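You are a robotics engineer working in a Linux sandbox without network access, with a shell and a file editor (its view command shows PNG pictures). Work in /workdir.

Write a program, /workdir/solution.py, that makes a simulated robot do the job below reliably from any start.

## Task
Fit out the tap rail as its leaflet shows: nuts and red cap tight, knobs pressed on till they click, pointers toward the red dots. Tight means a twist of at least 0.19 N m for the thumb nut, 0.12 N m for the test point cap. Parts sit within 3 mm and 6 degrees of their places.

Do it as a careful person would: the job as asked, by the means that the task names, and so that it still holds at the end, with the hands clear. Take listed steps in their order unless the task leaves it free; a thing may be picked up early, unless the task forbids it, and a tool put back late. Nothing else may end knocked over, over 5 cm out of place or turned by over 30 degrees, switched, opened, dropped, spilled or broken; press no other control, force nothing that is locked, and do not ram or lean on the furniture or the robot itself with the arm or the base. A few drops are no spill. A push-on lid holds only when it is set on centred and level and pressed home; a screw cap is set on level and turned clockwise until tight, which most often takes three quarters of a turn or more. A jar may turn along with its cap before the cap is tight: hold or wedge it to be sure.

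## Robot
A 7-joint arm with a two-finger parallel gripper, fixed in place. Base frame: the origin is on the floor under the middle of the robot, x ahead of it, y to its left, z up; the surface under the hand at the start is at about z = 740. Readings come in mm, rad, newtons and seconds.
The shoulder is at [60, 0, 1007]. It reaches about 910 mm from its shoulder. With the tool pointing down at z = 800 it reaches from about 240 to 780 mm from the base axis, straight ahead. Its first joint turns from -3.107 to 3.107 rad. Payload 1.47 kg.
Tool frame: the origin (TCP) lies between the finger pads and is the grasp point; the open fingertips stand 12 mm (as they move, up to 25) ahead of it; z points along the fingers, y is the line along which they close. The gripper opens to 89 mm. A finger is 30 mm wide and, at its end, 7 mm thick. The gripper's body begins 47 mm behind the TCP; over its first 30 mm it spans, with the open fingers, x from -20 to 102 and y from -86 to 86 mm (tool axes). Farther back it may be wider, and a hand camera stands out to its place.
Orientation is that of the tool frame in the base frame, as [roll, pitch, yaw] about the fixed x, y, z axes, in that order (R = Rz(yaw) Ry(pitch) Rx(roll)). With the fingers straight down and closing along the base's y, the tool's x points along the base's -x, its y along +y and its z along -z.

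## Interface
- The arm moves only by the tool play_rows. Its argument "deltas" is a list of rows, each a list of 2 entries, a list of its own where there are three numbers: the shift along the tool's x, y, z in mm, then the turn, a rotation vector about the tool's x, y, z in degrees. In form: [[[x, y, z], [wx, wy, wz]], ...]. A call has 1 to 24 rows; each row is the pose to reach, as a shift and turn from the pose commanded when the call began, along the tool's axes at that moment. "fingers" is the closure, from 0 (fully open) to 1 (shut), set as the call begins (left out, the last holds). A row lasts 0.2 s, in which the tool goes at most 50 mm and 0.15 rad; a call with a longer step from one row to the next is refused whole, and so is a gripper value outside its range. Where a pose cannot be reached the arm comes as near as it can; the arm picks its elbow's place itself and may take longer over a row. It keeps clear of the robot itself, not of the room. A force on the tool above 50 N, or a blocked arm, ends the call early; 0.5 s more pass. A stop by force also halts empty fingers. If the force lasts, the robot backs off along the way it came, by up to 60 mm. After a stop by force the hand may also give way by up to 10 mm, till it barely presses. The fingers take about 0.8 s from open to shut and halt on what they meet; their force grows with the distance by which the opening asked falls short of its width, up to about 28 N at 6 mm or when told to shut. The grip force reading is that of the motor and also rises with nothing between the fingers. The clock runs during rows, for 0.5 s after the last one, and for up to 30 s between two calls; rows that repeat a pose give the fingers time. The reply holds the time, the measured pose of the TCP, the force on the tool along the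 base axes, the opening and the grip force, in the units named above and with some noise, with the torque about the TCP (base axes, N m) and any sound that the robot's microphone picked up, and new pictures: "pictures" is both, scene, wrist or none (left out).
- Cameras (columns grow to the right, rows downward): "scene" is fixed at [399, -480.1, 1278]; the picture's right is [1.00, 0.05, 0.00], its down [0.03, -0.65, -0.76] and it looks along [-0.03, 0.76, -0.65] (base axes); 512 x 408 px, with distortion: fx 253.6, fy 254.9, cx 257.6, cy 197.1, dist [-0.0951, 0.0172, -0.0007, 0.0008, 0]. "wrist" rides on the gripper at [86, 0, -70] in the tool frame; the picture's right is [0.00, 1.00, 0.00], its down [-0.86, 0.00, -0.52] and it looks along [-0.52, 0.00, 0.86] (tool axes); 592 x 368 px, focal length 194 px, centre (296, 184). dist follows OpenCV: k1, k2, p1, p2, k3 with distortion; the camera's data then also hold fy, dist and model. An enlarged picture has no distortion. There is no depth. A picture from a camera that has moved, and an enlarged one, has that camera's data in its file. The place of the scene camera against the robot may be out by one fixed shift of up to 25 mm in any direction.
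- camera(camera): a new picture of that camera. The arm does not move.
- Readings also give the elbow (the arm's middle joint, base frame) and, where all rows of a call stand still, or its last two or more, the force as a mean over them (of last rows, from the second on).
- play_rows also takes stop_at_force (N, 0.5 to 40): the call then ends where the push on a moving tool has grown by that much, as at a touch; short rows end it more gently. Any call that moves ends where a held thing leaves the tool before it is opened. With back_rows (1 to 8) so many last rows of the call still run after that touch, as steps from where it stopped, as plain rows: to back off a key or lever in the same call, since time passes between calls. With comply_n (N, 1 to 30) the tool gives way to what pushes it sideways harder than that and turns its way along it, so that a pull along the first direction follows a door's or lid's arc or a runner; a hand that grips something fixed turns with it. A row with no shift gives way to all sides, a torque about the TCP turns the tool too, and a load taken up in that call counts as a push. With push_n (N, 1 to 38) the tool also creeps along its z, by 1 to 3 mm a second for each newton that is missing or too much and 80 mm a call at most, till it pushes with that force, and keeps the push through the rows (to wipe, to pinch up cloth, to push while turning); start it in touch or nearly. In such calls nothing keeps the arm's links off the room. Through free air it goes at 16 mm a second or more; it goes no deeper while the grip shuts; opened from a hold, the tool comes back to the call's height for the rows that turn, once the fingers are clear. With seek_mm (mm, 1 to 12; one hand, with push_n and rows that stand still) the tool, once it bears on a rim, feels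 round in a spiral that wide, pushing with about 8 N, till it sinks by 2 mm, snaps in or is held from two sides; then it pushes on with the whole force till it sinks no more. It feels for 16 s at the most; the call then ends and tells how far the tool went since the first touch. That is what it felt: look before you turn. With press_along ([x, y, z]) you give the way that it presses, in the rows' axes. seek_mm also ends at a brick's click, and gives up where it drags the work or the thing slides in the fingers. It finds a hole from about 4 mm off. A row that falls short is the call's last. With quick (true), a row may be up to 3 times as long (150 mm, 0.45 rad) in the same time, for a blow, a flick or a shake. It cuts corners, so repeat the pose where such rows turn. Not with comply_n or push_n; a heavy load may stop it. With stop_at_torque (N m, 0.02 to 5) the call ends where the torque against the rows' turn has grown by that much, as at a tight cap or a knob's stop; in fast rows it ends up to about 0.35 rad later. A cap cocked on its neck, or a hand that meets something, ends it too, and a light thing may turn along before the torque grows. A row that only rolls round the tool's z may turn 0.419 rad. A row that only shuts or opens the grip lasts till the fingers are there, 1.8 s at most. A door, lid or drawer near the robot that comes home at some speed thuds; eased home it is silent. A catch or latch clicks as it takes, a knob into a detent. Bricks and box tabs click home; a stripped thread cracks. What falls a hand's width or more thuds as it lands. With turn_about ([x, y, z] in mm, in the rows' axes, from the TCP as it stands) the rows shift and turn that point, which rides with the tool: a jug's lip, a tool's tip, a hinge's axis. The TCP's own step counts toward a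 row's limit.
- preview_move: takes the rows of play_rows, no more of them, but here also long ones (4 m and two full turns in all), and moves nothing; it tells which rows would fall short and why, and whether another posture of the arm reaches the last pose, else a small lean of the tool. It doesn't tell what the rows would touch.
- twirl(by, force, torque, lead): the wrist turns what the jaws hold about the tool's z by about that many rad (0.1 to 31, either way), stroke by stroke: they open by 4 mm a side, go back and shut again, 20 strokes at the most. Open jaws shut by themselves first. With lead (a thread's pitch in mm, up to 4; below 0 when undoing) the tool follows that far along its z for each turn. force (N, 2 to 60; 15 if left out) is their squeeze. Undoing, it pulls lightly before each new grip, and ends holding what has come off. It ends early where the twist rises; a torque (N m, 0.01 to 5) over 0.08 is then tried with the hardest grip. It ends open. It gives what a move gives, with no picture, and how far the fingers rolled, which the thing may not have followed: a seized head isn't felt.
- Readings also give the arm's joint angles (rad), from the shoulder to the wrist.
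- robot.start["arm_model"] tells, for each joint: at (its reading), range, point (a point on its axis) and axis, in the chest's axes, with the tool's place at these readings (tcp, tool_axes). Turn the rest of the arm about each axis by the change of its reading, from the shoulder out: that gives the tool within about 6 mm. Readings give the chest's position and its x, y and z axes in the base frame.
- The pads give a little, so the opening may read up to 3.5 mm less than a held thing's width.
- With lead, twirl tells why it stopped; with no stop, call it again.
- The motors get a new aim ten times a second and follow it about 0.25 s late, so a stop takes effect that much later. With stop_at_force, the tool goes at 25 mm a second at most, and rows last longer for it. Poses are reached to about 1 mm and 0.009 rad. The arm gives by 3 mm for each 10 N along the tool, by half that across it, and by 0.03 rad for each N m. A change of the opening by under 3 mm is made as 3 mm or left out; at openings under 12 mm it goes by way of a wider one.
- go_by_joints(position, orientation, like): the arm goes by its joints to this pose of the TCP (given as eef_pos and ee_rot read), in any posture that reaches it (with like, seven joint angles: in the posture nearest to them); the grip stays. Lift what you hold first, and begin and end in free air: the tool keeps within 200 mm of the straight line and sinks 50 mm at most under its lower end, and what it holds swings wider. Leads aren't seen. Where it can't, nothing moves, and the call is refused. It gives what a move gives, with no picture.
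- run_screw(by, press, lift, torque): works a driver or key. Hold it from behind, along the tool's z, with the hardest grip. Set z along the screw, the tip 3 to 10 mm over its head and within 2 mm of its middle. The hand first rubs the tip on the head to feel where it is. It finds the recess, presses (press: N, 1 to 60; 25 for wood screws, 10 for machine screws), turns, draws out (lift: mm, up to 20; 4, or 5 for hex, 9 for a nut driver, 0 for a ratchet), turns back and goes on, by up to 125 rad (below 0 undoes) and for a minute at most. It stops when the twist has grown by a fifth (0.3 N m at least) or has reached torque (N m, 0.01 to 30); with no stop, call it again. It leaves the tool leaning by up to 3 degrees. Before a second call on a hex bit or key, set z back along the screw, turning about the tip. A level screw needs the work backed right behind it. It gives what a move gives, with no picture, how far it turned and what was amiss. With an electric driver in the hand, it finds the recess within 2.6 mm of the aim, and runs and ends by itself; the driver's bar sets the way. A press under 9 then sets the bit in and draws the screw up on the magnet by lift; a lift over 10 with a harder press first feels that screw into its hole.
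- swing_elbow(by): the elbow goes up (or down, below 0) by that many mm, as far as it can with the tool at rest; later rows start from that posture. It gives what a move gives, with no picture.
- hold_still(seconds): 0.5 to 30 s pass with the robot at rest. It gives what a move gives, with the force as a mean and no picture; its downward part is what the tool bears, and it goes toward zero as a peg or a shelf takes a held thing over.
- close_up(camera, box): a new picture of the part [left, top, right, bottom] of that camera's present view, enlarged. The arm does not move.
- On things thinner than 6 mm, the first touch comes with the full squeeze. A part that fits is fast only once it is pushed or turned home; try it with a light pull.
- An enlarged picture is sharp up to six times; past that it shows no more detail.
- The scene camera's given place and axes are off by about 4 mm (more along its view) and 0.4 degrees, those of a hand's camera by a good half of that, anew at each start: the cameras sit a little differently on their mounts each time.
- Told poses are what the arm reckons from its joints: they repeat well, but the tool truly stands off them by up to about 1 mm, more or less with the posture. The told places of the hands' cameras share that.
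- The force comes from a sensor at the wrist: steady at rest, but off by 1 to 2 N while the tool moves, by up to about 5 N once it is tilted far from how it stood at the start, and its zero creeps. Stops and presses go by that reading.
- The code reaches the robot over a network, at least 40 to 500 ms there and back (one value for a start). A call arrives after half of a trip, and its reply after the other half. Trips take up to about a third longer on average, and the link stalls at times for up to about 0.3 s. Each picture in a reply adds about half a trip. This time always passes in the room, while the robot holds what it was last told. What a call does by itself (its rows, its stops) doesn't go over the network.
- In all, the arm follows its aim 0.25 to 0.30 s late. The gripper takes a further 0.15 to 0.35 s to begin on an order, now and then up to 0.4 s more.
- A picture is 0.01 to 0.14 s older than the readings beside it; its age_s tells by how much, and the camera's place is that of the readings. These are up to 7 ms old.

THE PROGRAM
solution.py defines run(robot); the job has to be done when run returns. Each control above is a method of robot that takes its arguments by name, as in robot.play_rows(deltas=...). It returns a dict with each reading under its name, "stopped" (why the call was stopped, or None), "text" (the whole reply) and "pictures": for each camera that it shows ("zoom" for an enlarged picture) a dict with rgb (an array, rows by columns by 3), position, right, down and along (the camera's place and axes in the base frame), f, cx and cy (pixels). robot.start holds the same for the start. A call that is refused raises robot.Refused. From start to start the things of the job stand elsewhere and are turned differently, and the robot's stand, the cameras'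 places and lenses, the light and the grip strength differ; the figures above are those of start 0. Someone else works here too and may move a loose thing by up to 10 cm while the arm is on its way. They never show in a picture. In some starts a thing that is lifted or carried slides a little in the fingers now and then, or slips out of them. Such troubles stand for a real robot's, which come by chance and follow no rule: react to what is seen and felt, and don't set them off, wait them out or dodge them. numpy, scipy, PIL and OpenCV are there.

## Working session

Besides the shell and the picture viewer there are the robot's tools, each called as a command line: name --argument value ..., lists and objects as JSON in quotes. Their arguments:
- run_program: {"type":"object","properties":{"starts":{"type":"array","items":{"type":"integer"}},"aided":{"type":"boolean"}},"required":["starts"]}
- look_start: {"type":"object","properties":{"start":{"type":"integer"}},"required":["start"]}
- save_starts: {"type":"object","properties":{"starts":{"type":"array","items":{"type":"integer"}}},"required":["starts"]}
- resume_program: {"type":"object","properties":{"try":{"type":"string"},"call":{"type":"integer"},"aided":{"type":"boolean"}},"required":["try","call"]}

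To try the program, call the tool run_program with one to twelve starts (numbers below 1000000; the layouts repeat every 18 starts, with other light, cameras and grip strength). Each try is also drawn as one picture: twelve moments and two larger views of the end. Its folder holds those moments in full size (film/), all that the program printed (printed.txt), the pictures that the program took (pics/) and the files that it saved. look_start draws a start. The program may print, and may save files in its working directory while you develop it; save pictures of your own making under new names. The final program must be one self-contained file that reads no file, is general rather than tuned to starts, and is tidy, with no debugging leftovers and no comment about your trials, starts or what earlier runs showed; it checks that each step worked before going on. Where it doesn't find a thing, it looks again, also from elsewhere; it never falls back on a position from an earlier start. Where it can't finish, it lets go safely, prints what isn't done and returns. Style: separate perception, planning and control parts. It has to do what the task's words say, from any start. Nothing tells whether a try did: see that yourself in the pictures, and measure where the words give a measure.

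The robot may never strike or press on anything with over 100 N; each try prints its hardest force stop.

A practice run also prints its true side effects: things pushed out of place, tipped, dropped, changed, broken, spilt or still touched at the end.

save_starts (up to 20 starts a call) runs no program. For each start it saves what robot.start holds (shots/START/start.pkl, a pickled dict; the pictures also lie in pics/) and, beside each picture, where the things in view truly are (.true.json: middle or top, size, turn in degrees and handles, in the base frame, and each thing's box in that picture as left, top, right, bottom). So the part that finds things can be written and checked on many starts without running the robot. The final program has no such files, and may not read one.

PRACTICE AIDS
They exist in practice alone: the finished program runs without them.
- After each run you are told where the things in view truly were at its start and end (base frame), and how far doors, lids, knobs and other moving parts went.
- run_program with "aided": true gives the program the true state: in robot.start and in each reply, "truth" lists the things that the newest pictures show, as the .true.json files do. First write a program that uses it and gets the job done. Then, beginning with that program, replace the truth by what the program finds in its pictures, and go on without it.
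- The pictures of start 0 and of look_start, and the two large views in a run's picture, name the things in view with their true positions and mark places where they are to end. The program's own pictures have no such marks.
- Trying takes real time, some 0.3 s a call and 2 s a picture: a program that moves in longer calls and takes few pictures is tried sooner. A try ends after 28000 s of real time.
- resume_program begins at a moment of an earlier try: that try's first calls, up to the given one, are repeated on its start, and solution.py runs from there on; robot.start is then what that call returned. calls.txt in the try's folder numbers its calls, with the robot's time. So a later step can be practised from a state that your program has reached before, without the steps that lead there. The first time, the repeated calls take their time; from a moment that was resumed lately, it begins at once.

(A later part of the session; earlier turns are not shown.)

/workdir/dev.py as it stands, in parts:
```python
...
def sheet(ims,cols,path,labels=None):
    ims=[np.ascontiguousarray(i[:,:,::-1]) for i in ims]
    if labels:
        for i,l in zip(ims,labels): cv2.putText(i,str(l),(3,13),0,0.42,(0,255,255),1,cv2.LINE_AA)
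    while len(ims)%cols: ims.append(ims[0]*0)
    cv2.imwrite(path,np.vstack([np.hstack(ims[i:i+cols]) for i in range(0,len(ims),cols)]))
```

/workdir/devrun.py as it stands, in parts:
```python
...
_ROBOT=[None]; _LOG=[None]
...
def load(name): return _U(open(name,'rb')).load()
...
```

resume_program --try "055_start92" --call 427

```text
start 92: the program ran to its end; ended at 783 s after 27 calls; force stops 0; side effects: none; picture: runs/063_start92/film.png
truly, at the start (base frame, mm): tap seal middle [300.0, -460.0, 744.0], turned 41.0 degrees; gas tap middle [401.0, -563.0, 776.0], turned 103.0 degrees; spark switch middle [172.0, -480.0, 746.0], turned -139.0 degrees; bezel middle [312.0, -398.0, 744.0], turned -104.0 degrees; tap seal middle [384.0, -333.0, 744.0], turned 32.0 degrees; gas tap middle [167.0, -346.0, 776.0], turned -49.0 degrees; spark switch middle [-47.0, -695.0, 746.0], turned 143.0 degrees; bezel middle [60.0, -420.0, 744.0], turned 165.0 degrees; tap seal middle [434.0, -635.0, 744.0], turned 168.0 degrees; gas tap middle [486.0, -396.0, 776.0], turned -40.0 degrees; spark switch middle [-126.0, -684.0, 746.0], turned 168.0 degrees; bezel middle [135.0, -417.0, 744.0], turned 84.0 degrees; control panel middle [202.0, -664.0, 745.0], turned 179.0 degrees; control knob middle [-116.0, -623.0, 753.0], turned -33.0 degrees; control knob middle [-147.0, -516.0, 753.0], turned 45.0 degrees; control knob middle [-35.0, -483.0, 753.0], turned 84.0 degrees
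truly, at the end (base frame, mm): gas tap middle [165.0, -557.0, 818.0], turned 180.0 degrees; spark switch middle [95.0, -543.0, 811.0], turned 0.0 degrees; bezel middle [312.0, -398.0, 744.0], turned -104.0 degrees; gas tap middle [95.0, -557.0, 818.0], turned 180.0 degrees; spark switch middle [165.0, -544.0, 810.0], turned -3.0 degrees; bezel middle [60.0, -420.0, 744.0], turned 165.0 degrees; gas tap middle [235.0, -557.0, 818.0], turned -180.0 degrees; spark switch middle [235.0, -543.0, 811.0], turned -180.0 degrees; bezel middle [135.0, -417.0, 744.0], turned 84.0 degrees; control panel middle [143.0, -667.0, 745.0], turned -176.0 degrees; control knob middle [-116.0, -623.0, 753.0], turned -33.0 degrees; control knob middle [-147.0, -516.0, 753.0], turned 45.0 degrees; control knob middle [-35.0, -483.0, 753.0], turned 84.0 degrees; thumb nut middle [246.0, -466.0, 747.0], turned -40.0 degrees; thumb nut middle [208.0, -414.0, 747.0], turned -79.0 degrees; test point cap middle [-13.0, -543.0, 790.0], turned 89.0 degrees
```

resume_program --try "055_start92" --call 427

```text
start 92: the program ran to its end; ended at 783 s after 27 calls; force stops 0; side effects: none; picture: runs/064_start92/film.png
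truly, at the start (base frame, mm): tap seal middle [300.0, -460.0, 744.0], turned 41.0 degrees; gas tap middle [401.0, -563.0, 776.0], turned 103.0 degrees; spark switch middle [172.0, -480.0, 746.0], turned -139.0 degrees; bezel middle [312.0, -398.0, 744.0], turned -104.0 degrees; tap seal middle [384.0, -333.0, 744.0], turned 32.0 degrees; gas tap middle [167.0, -346.0, 776.0], turned -49.0 degrees; spark switch middle [-47.0, -695.0, 746.0], turned 143.0 degrees; bezel middle [60.0, -420.0, 744.0], turned 165.0 degrees; tap seal middle [434.0, -635.0, 744.0], turned 168.0 degrees; gas tap middle [486.0, -396.0, 776.0], turned -40.0 degrees; spark switch middle [-126.0, -684.0, 746.0], turned 168.0 degrees; bezel middle [135.0, -417.0, 744.0], turned 84.0 degrees; control panel middle [202.0, -664.0, 745.0], turned 179.0 degrees; control knob middle [-116.0, -623.0, 753.0], turned -33.0 degrees; control knob middle [-147.0, -516.0, 753.0], turned 45.0 degrees; control knob middle [-35.0, -483.0, 753.0], turned 84.0 degrees
truly, at the end (base frame, mm): gas tap middle [165.0, -557.0, 818.0], turned 180.0 degrees; spark switch middle [95.0, -542.0, 811.0], turned 1.0 degrees; bezel middle [312.0, -398.0, 744.0], turned -104.0 degrees; tap seal middle [165.0, -544.0, 778.0], turned 32.0 degrees; gas tap middle [95.0, -557.0, 818.0], turned -180.0 degrees; spark switch middle [165.0, -542.0, 810.0], turned 2.0 degrees; bezel middle [60.0, -420.0, 744.0], turned 165.0 degrees; tap seal middle [95.0, -543.0, 778.0], turned -168.0 degrees; gas tap middle [235.0, -557.0, 818.0], turned -180.0 degrees; spark switch middle [235.0, -542.0, 810.0], turned -180.0 degrees; bezel middle [135.0, -417.0, 744.0], turned 84.0 degrees; control panel middle [196.0, -651.0, 745.0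], turned 180.0 degrees; control knob middle [-116.0, -623.0, 753.0], turned -33.0 degrees; control knob middle [-147.0, -516.0, 753.0], turned 45.0 degrees; control knob middle [-35.0, -483.0, 753.0], turned 84.0 degrees; thumb nut middle [246.0, -466.0, 747.0], turned -40.0 degrees
```

resume_program --try "055_start92" --call 427

```text
start 92: the program ran to its end; ended at 784 s after 27 calls; force stops 0; side effects: none; picture: runs/065_start92/film.png
truly, at the start (base frame, mm): tap seal middle [300.0, -460.0, 744.0], turned 41.0 degrees; gas tap middle [401.0, -563.0, 776.0], turned 103.0 degrees; spark switch middle [172.0, -480.0, 746.0], turned -139.0 degrees; bezel middle [312.0, -398.0, 744.0], turned -104.0 degrees; tap seal middle [384.0, -333.0, 744.0], turned 32.0 degrees; gas tap middle [167.0, -346.0, 776.0], turned -49.0 degrees; spark switch middle [-47.0, -695.0, 746.0], turned 143.0 degrees; bezel middle [60.0, -420.0, 744.0], turned 165.0 degrees; tap seal middle [434.0, -635.0, 744.0], turned 168.0 degrees; gas tap middle [486.0, -396.0, 776.0], turned -40.0 degrees; spark switch middle [-126.0, -684.0, 746.0], turned 168.0 degrees; bezel middle [135.0, -417.0, 744.0], turned 84.0 degrees; control panel middle [202.0, -664.0, 745.0], turned 179.0 degrees; control knob middle [-116.0, -623.0, 753.0], turned -33.0 degrees; control knob middle [-147.0, -516.0, 753.0], turned 45.0 degrees; control knob middle [-35.0, -483.0, 753.0], turned 84.0 degrees
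truly, at the end (base frame, mm): gas tap middle [165.0, -557.0, 818.0], turned 180.0 degrees; spark switch middle [95.0, -542.0, 811.0], turned 0.0 degrees; bezel middle [312.0, -398.0, 744.0], turned -104.0 degrees; gas tap middle [95.0, -557.0, 818.0], turned -179.0 degrees; spark switch middle [165.0, -543.0, 811.0], turned 0.0 degrees; bezel middle [62.0, -417.0, 744.0], turned 163.0 degrees; tap seal middle [95.0, -543.0, 778.0], turned -168.0 degrees; gas tap middle [235.0, -557.0, 818.0], turned -180.0 degrees; spark switch middle [235.0, -543.0, 811.0], turned -180.0 degrees; bezel middle [135.0, -417.0, 744.0], turned 84.0 degrees; control panel middle [135.0, -459.0, 756.0], turned 167.0 degrees; control knob middle [-116.0, -623.0, 753.0], turned -33.0 degrees; control knob middle [-147.0, -516.0, 753.0], turned 45.0 degrees; control knob middle [-35.0, -483.0, 753.0], turned 84.0 degrees; thumb nut middle [246.0, -466.0, 747.0], turned -41.0 degrees; thumb nut middle [208.0, -414.0, 747.0], turned -79.0 degrees
```

```bash
cd /workdir; cat > tmp/t.py <<'EOF'
from tmp.pv import *
import glob
solution._ROBOT[0]=object()
ims=[];lab=[]
for f in sorted(glob.glob('/workdir/runs/0[56]*/case.pkl')):
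    if int(f.split('/')[-2][:3])<56: continue
    ft,p,views=solution.load(f)
    for v in (views[0],views[2]):
        ims.append(cv2.resize(v.rgb,(370,230),interpolation=cv2.INTER_AREA)); lab.append(f.split('/')[-2][:3])
sheet(ims,4,'/workdir/tmp/a.png',lab)
EOF
./py tmp/t.py
```

```text
(no output)
```

View /workdir/tmp/a.png

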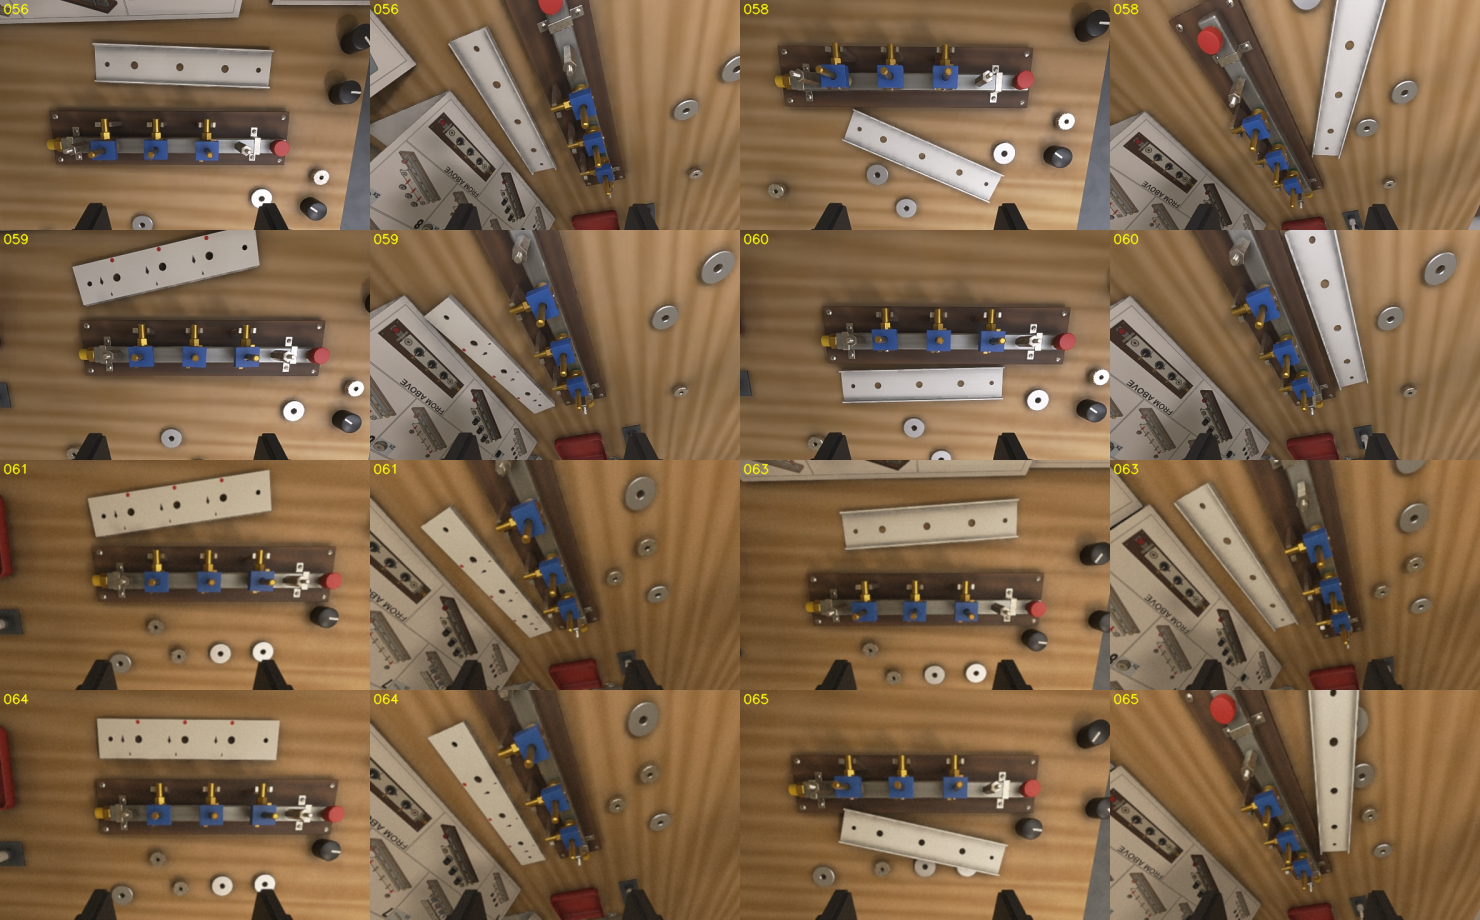

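```bash
cd /workdir; wc -l src/*.py; cat src/00_head.py src/10_solids.py src/12_things.py
```

```text
    89 src/00_head.py
   153 src/10_solids.py
   143 src/12_things.py
   188 src/20_view.py
   122 src/24_rail.py
   318 src/26_parts.py
   174 src/30_arm_model.py
   284 src/34_plans.py
   178 src/40_arm.py
   171 src/42_scout.py
   189 src/43_handler.py
   203 src/44_job.py
  2212 total
"""Fits out the tap rail as its leaflet shows.

Order: red cap, three seals, three taps, three spark switches, the control
panel, two thumb nuts, three bezels, three knobs.

The file has five parts: geometry, the shapes of the things, perception,
planning and control.  Lengths are in mm, angles in rad, forces in N.
"""
from copy import copy
from dataclasses import dataclass, replace
from functools import cached_property
from itertools import chain, product

import cv2
import numpy as np
from scipy.optimize import least_squares
from scipy.spatial import cKDTree
from scipy.spatial.transform import Rotation

# =============================================================================
# Geometry
# =============================================================================

UP = np.array([0.0, 0.0, 1.0])
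DEG = np.pi / 180


def unit(v):
    return v / np.maximum(np.linalg.norm(v, axis=-1, keepdims=True), 1e-9)


def wrap(angle, period=2 * np.pi):
    return (angle + period / 2) % period - period / 2


def turn(rotvec):
    return cv2.Rodrigues(np.array(rotvec, float))[0]


def rotvec_of(matrix):
    return Rotation.from_matrix(matrix).as_rotvec()


def heading(angle):
    return np.array([np.cos(angle), np.sin(angle), 0.0])


def bearing_of(vector):
    return np.arctan2(vector[1], vector[0])


class Pose:
    """A rigid placement: origin p, axes in the columns of R."""

    def __init__(self, p=(0, 0, 0), R=None):
        self.p = np.array(p, float)
        self.R = np.eye(3) if R is None else np.array(R, float)

    @staticmethod
    def upright(p, yaw=0.0):
        return Pose(p, turn(UP * yaw))

    def __matmul__(self, other):
        return Pose(self.p + self.R @ other.p, self.R @ other.R)

    def inverse(self):
        return Pose(-self.R.T @ self.p, self.R.T)

    def to_world(self, points):
        return np.asarray(points, float) @ self.R.T + self.p

    def to_local(self, points):
        return (np.asarray(points, float) - self.p) @ self.R

    def shifted(self, shift):
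        return Pose(self.p + shift, self.R)

    def raised(self, height):
        return self.shifted(UP * height)

    @property
    def yaw(self):
        return bearing_of(self.R[:, 0])

    @property
    def tilt(self):
        return np.arccos(np.clip(self.R[2, 2], -1, 1))


# =============================================================================
# Shapes
# =============================================================================


def polyline_samples(corners, step):
    """Points and tangents along an open polyline, leaving out its corners."""
    points, tangents = [], []
    for a, b in zip(corners[:-1], corners[1:]):
        n = max(1, int(round(np.linalg.norm(b - a) / step)))
        points.append(a + np.outer((np.arange(n) + 0.5) / n, b - a))
        tangents.append(np.tile(unit(b - a), (n, 1)))
    return np.vstack(points), np.vstack(tangents)


def circle_samples(radius, z, step):
    n = max(12, int(2 * np.pi * radius / step))
    t = np.arange(n) * 2 * np.pi / n
    c, s = np.cos(t), np.sin(t)
    return np.c_[radius * c, radius * s, np.full(n, z)], np.c_[-s, c, np.zeros(n)]


def joined(samples):
    return tuple(np.vstack(x) for x in zip(*samples))


class Lathe:
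    """A turned solid.  outer and bore list (radius, z) with z rising."""

    def __init__(self, outer, bore=None, at=Pose(), smooth=()):
        self.outer, self.at = np.array(outer, float), at
        self.bore = None if bore is None else np.array(bore, float)
        rims = [rim for i, rim in enumerate(outer) if i not in smooth] + list(bore or [])
        self.rims = [rim for rim in rims if rim[0] > 0]

    def edges(self, eye, step):
        found = [circle_samples(r, z, step) for r, z in self.rims]
        distance, bearing = np.hypot(*eye[:2]), bearing_of(eye)
        for (r0, z0), (r1, z1) in zip(self.outer[:-1], self.outer[1:]):
            if z1 - z0 < 2:
                continue
            grazing = (r0 + (r1 - r0) * (eye[2] - z0) / (z1 - z0)) / max(distance, 1e-6)
            for side in (-1, 1) if abs(grazing) < 1 else ():
                out = heading(bearing + side * np.arccos(grazing))
                found.append(polyline_samples([out * r0 + UP * z0, out * r1 + UP * z1], step))
        return joined(found)

    def holds(self, points, skin):
        r, z = np.hypot(points[..., 0], points[..., 1]), points[..., 2]
        inside = (z > self.outer[0, 1] + skin) & (z < self.outer[-1, 1] - skin)
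        inside &= r < np.interp(z, self.outer[:, 1], self.outer[:, 0]) - skin
        if self.bore is not None:
            inside &= r > np.interp(z, self.bore[:, 1], self.bore[:, 0], -1, -1) + skin
        return inside


class Prism:
    """A convex outline (counter-clockwise) drawn out from z0 to z1."""

    def __init__(self, outline, z0, z1, at=Pose()):
        self.outline, self.z0, self.z1, self.at = np.array(outline, float), z0, z1, at
        sides = unit(np.roll(self.outline, -1, 0) - self.outline)
        self.normals = np.c_[sides[:, 1], -sides[:, 0]]
        self.offsets = (self.normals * self.outline).sum(1)

    def edges(self, eye, step):
        ring = np.vstack([self.outline, self.outline[:1]])
        found = [polyline_samples(np.c_[ring, np.full(len(ring), z)], step) for z in (self.z0, self.z1)]
        if self.z1 - self.z0 > 2:
            found += [polyline_samples(np.array([[x, y, self.z0], [x, y, self.z1]]), step)
                      for x, y in self.outline]
        return joined(found)

    def holds(self, points, skin):
        inside = (points[..., 2] > self.z0 + skin) & (points[..., 2] < self.z1 - skin)
        return inside & (points[..., :2] @ self.normals.T < self.offsets - skin).all(-1)


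class Mark:
    """A closed outline printed on a face: it shows, and hides nothing."""

    def __init__(self, outline, z, at=Pose()):
        ring = np.array(list(outline) + [outline[0]], float)
        self.ring, self.at = np.c_[ring, np.full(len(ring), z)], at

    def edges(self, eye, step):
        return polyline_samples(self.ring, step)

    def holds(self, points, skin):
        return np.zeros(points.shape[:-1], bool)


def rectangle(x0, x1, y0, y1):
    return [(x0, y0), (x1, y0), (x1, y1), (x0, y1)]


def polygon(radius, sides, phase=0.0, x=0.0, y=0.0):
    t = phase + np.arange(sides) * 2 * np.pi / sides
    return list(zip(x + radius * np.cos(t), y + radius * np.sin(t)))


def box(x0, x1, y0, y1, z0, z1, at=Pose()):
    return Prism(rectangle(x0, x1, y0, y1), z0, z1, at)


class Shape:
    """A thing made of solids, each at its place in the thing's frame."""

    RAY_STEPS = np.r_[0.5, 1, 1.5, 2.2, 3:20:1.5, 20:90:3.0]

    def __init__(self, solids, step=1.2):
        self.solids, self.step = solids, step

    def holds(self, points, skin=0.0):
        inside = np.zeros(points.shape[:-1], bool)
        for solid in self.solids:
            inside |= solid.holds(solid.at.to_local(points), skin)
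        return inside

    def hides(self, points, eye, skin=0.15):
        rays = points[:, None] + unit(eye - points)[:, None] * self.RAY_STEPS[:, None]
        return self.holds(rays, skin).any(1)

    def visible_edges(self, eye, coarseness=1.0):
        """Points on the edges that the eye sees, and their tangents."""
        found = []
        for solid in self.solids:
            points, tangents = solid.edges(solid.at.to_local(eye), self.step * coarseness)
            found.append((solid.at.to_world(points), tangents @ solid.at.R.T))
        points, tangents = joined(found)
        seen = ~self.hides(points, eye)
        return points[seen], tangents[seen]

    def placed(self, pose):
        """The solids of this shape, moved to a pose."""
        solids = [copy(solid) for solid in self.solids]
        for solid in solids:
            solid.at = pose @ solid.at
        return solids

    @cached_property
    def surface(self):
        """Points on the shape's edges, flanks and top faces."""
        found = []
        for solid in self.solids:
            edges = np.unique(np.vstack([solid.edges(eye, 2.0)[0] for eye in 1000 * np.eye(3)]), axis=0)
            low, high = edges.min(0), edges.max(0)
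            x, y = np.meshgrid(np.arange(low[0], high[0], 4.0), np.arange(low[1], high[1], 4.0))
            top = np.c_[x.ravel(), y.ravel(), np.full(x.size, high[2] - 0.1)]
            found.append(solid.at.to_world(np.vstack([edges, top[solid.holds(top, 0)]])))
        return np.vstack(found)


# The rail's frame: origin on the bench under the middle nipple, x toward the
# test point, y toward the forks.  A part's frame: origin in the middle of its
# foot, axes as the rail's once the part is fitted.

TAP_XS = (-70.0, 0.0, 70.0)
POST_XS = (-112.0, 122.0)
TEST_POINT_X = 178.0
BOARD = box(-175, 205, -35, 52.5, 0, 10)
TUBE = box(-160, 194, -11.5, 11.5, 10, 32)
ALONG_Y = turn([-np.pi / 2, 0, 0])


def nipple(x):
    return [Lathe([(4.35, 32), (4.35, 49.6), (3.0, 51.3)], [(2.05, 51.3)], Pose([x, 0, 0]))]


def fork(x):
    return [box(x - 11, x + 11, 30, 36, 10, 52.5), box(x - 11, x - 5.3, 30, 36, 52.5, 66),
            box(x + 5.3, x + 11, 30, 36, 52.5, 66)]


def post(x):
    return [Prism(polygon(7.55, 6, np.pi / 6), 32, 77.7, Pose([x, 0, 0])),
            Lathe([(2.85, 77.7), (2.85, 91.4), (2.05, 92.2)], at=Pose([x, 0, 0]))]


def test_point(x):
    return [Prism(polygon(10.2, 6, np.pi / 6), 32, 41, Pose([x, 0, 0])),
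            Lathe([(4.9, 41), (4.9, 49.2), (3.95, 50.2)], at=Pose([x, 0, 0]))]


def bore_mark(radius, z):
    """The mouth of a blind bore.  It alone tells which way up its part is, so its many corners give it weight."""
    return Mark(polygon(radius, 140), z)


RAIL = Shape([BOARD, TUBE, *test_point(TEST_POINT_X), *post(POST_XS[0]), *post(POST_XS[1]),
              *(solid for x in TAP_XS for solid in nipple(x) + fork(x))], step=2.5)

CAP = Shape([Lathe([(11.6, 0.1), (11.6, 14.4), (10.8, 15.2)], smooth=[1]), bore_mark(5.5, 0.1)], 0.8)
SEAL = Shape([Lathe([(9, 0.4), (9, 7.3), (8.4, 8)], [(4.85, 0), (4.85, 7.35), (5.5, 8)])], 0.7)
TAP_BODY = Shape([Lathe([(11.7, 0), (11.7, 12.3)]), box(-11.6, 11.6, -12.5, 12.5, 12.3, 25.5),
                  Lathe([(3.9, 25.5), (3.9, 70.9), (2.5, 72.3)])])
TAP = Shape([*TAP_BODY.solids,
             Prism(polygon(7, 6, np.pi / 6), 12.5, 22.6, Pose([0, 0, 18.1], ALONG_Y)),
             Lathe([(4.35, 22.6), (4.35, 40.6)], [(2.2, 40.6)], Pose([0, 0, 18.1], ALONG_Y))])
SWITCH = Shape([box(-15.35, 15.35, -12.85, 12.85, 3.9, 12.85), *(Mark(polygon(4.65, 32), z) for z in (3.9, 12.85)),
                box(-15.35, -13.4, -12.85, 12.85, 0, 3.9), box(13.4, 15.35, -12.85, 12.85, 0, 3.9)], 0.9)
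RED_DOTS = np.array([(x, 23.35, 10.5) for x in TAP_XS])
PANEL_FACE = Shape([*(Mark(polygon(5.65, 36, 0, x), 10.5) for x in TAP_XS),
                    *(Mark(polygon(3.7, 24, 0, x), 10.5) for x in POST_XS),
                    *(Mark(polygon(3.0, 16, 0, x, y), z) for x, y, z in RED_DOTS)])
PANEL = Shape([box(-130, 140, -27, 27, 8, 10.5), box(-130, 140, -27, -25, 0, 8), box(-130, 140, 25, 27, 0, 8),
               *PANEL_FACE.solids], 4.0)
NUT = Shape([Lathe([(7.5, 0), (7.5, 5.4), (13, 5.41), (13, 13.35), (12.35, 14)],
                   [(3.3, 0), (3.3, 13.35), (3.95, 14)])], 0.8)
BEZEL = Shape([Lathe([(18.5, 0.8), (18.5, 6.8), (17.5, 8)], [(4.6, 0), (4.6, 6.8), (5.45, 8)])], 1.0)
KNOB = Shape([Lathe([(17, 0.2), (17, 24.1), (15.2, 25.3)], smooth=[2]), bore_mark(4.4, 0.2)], 1.0)
POINTER = Shape([Mark(rectangle(-1.5, 1.5, 0.8, 15.6), 26)], 0.5)


@dataclass(frozen=True, eq=False)
class Kind:
    """A sort of loose part."""

    name: str
    shape: Shape
    colour: str
    face: float           # height of the face by which it is found
    radius: float         # of that face
    height: float
    band: tuple           # the heights between which the fingers may grip it
    rests: tuple          # how it may lie after a fall: its tilt and its turn about its own axis, in degrees
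    steady: float         # the tilt, in degrees, from which it comes to stand by itself
    sure: float           # the share of its edges that has to show
    period: float = 0.0   # the turn after which it looks the same; 0 if any turn will do
    turned: bool = True   # whether its outline is the same from all sides

    @property
    def core(self):
        """The middle of its bulk."""
        return min(self.face, self.height / 2) * UP


ON_EDGE, ON_TOP = (90, 0), (180, 0)
CAPS = Kind("red cap", CAP, "red", 15, 11.2, 15.2, (1, 14), (ON_EDGE, ON_TOP), 31, 0.4)
SEALS = Kind("seal", SEAL, "green", 8, 8.8, 8, (0.5, 7.5), (ON_EDGE,), 35, 0.45)
TAPS = Kind("tap", TAP, "brass", 22, 13, 72.3, (30, 66), ((95, 0), (95, 90), (95, 180)), 4, 0.3, 2 * np.pi, False)
SWITCHES = Kind("spark switch", SWITCH, "blue", 12.85, 14, 12.85, (4, 12.5), (ON_EDGE, (90, 90), ON_TOP), 31, 0.45,
                np.pi, False)
PANELS = Kind("control panel", PANEL, "grey", 10.5, 27, 10.5, (0, 10.5), (), 0, 0.53, 2 * np.pi, False)
NUTS = Kind("thumb nut", NUT, "grey", 14, 12.7, 14, (5.5, 13.5), ((44, 0), ON_EDGE, ON_TOP), 20, 0.5)
BEZELS = Kind("bezel", BEZEL, "grey", 8, 18, 8, (0.5, 7.5), (ON_EDGE,), 35, 0.5)
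KNOBS = Kind("knob", KNOB, "grey", 24.5, 16.6, 26, (1, 24), (ON_EDGE, ON_TOP), 31, 0.5, 2 * np.pi)
KINDS = (CAPS, SEALS, TAPS, SWITCHES, PANELS, NUTS, BEZELS, KNOBS)

# The twist (N m) that makes a threaded part tight.
TIGHT = {CAPS: 0.12, NUTS: 0.19}


@dataclass(frozen=True, eq=False)
class Seat:
    """Where a part belongs on the rail."""

    kind: Kind
    x: float
    z: float       # of the part's foot when it is home
    entry: float   # of the part's foot when it meets its pin
    pin: Shape     # what it goes on to

    @property
    def pose(self):
        return Pose([self.x, 0, self.z])

    @property
    def depth(self):
        return self.entry - self.z

    @property
    def name(self):
        return f"{self.kind.name} at x = {self.x:.0f} on the rail"


SPINDLE_TOP = 113.7
FITTED_PANEL = box(-130, 140, -27, 27, 70.9, 81.4)


def spindles(*xs):
    return Shape([Lathe([(3.9, SPINDLE_TOP - 22), (3.9, SPINDLE_TOP - 1.4), (2.5, SPINDLE_TOP)], at=Pose([x, 0, 0]))
                  for x in xs], 0.6)


# In the leaflet's order.
SEATS = [Seat(CAPS, TEST_POINT_X, 41.4, 50.2, Shape(test_point(TEST_POINT_X), 0.6)),
         *(Seat(SEALS, x, 33.2, 51.3, Shape(nipple(x), 0.6)) for x in TAP_XS),
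         *(Seat(TAPS, x, 41.4, 51.3, Shape(nipple(x), 0.6)) for x in TAP_XS),
         *(Seat(SWITCHES, x, 63.3, SPINDLE_TOP - 3.9, spindles(x)) for x in TAP_XS),
         Seat(PANELS, 0, FITTED_PANEL.z0, SPINDLE_TOP - 8, spindles(*TAP_XS)),
         *(Seat(NUTS, x, 81.3, 92.2, Shape(post(x)[1:], 0.5)) for x in POST_XS),
         *(Seat(BEZELS, x, 81.5, SPINDLE_TOP, spindles(x)) for x in TAP_XS),
         *(Seat(KNOBS, x, 93.7, SPINDLE_TOP, spindles(x)) for x in TAP_XS)]
```

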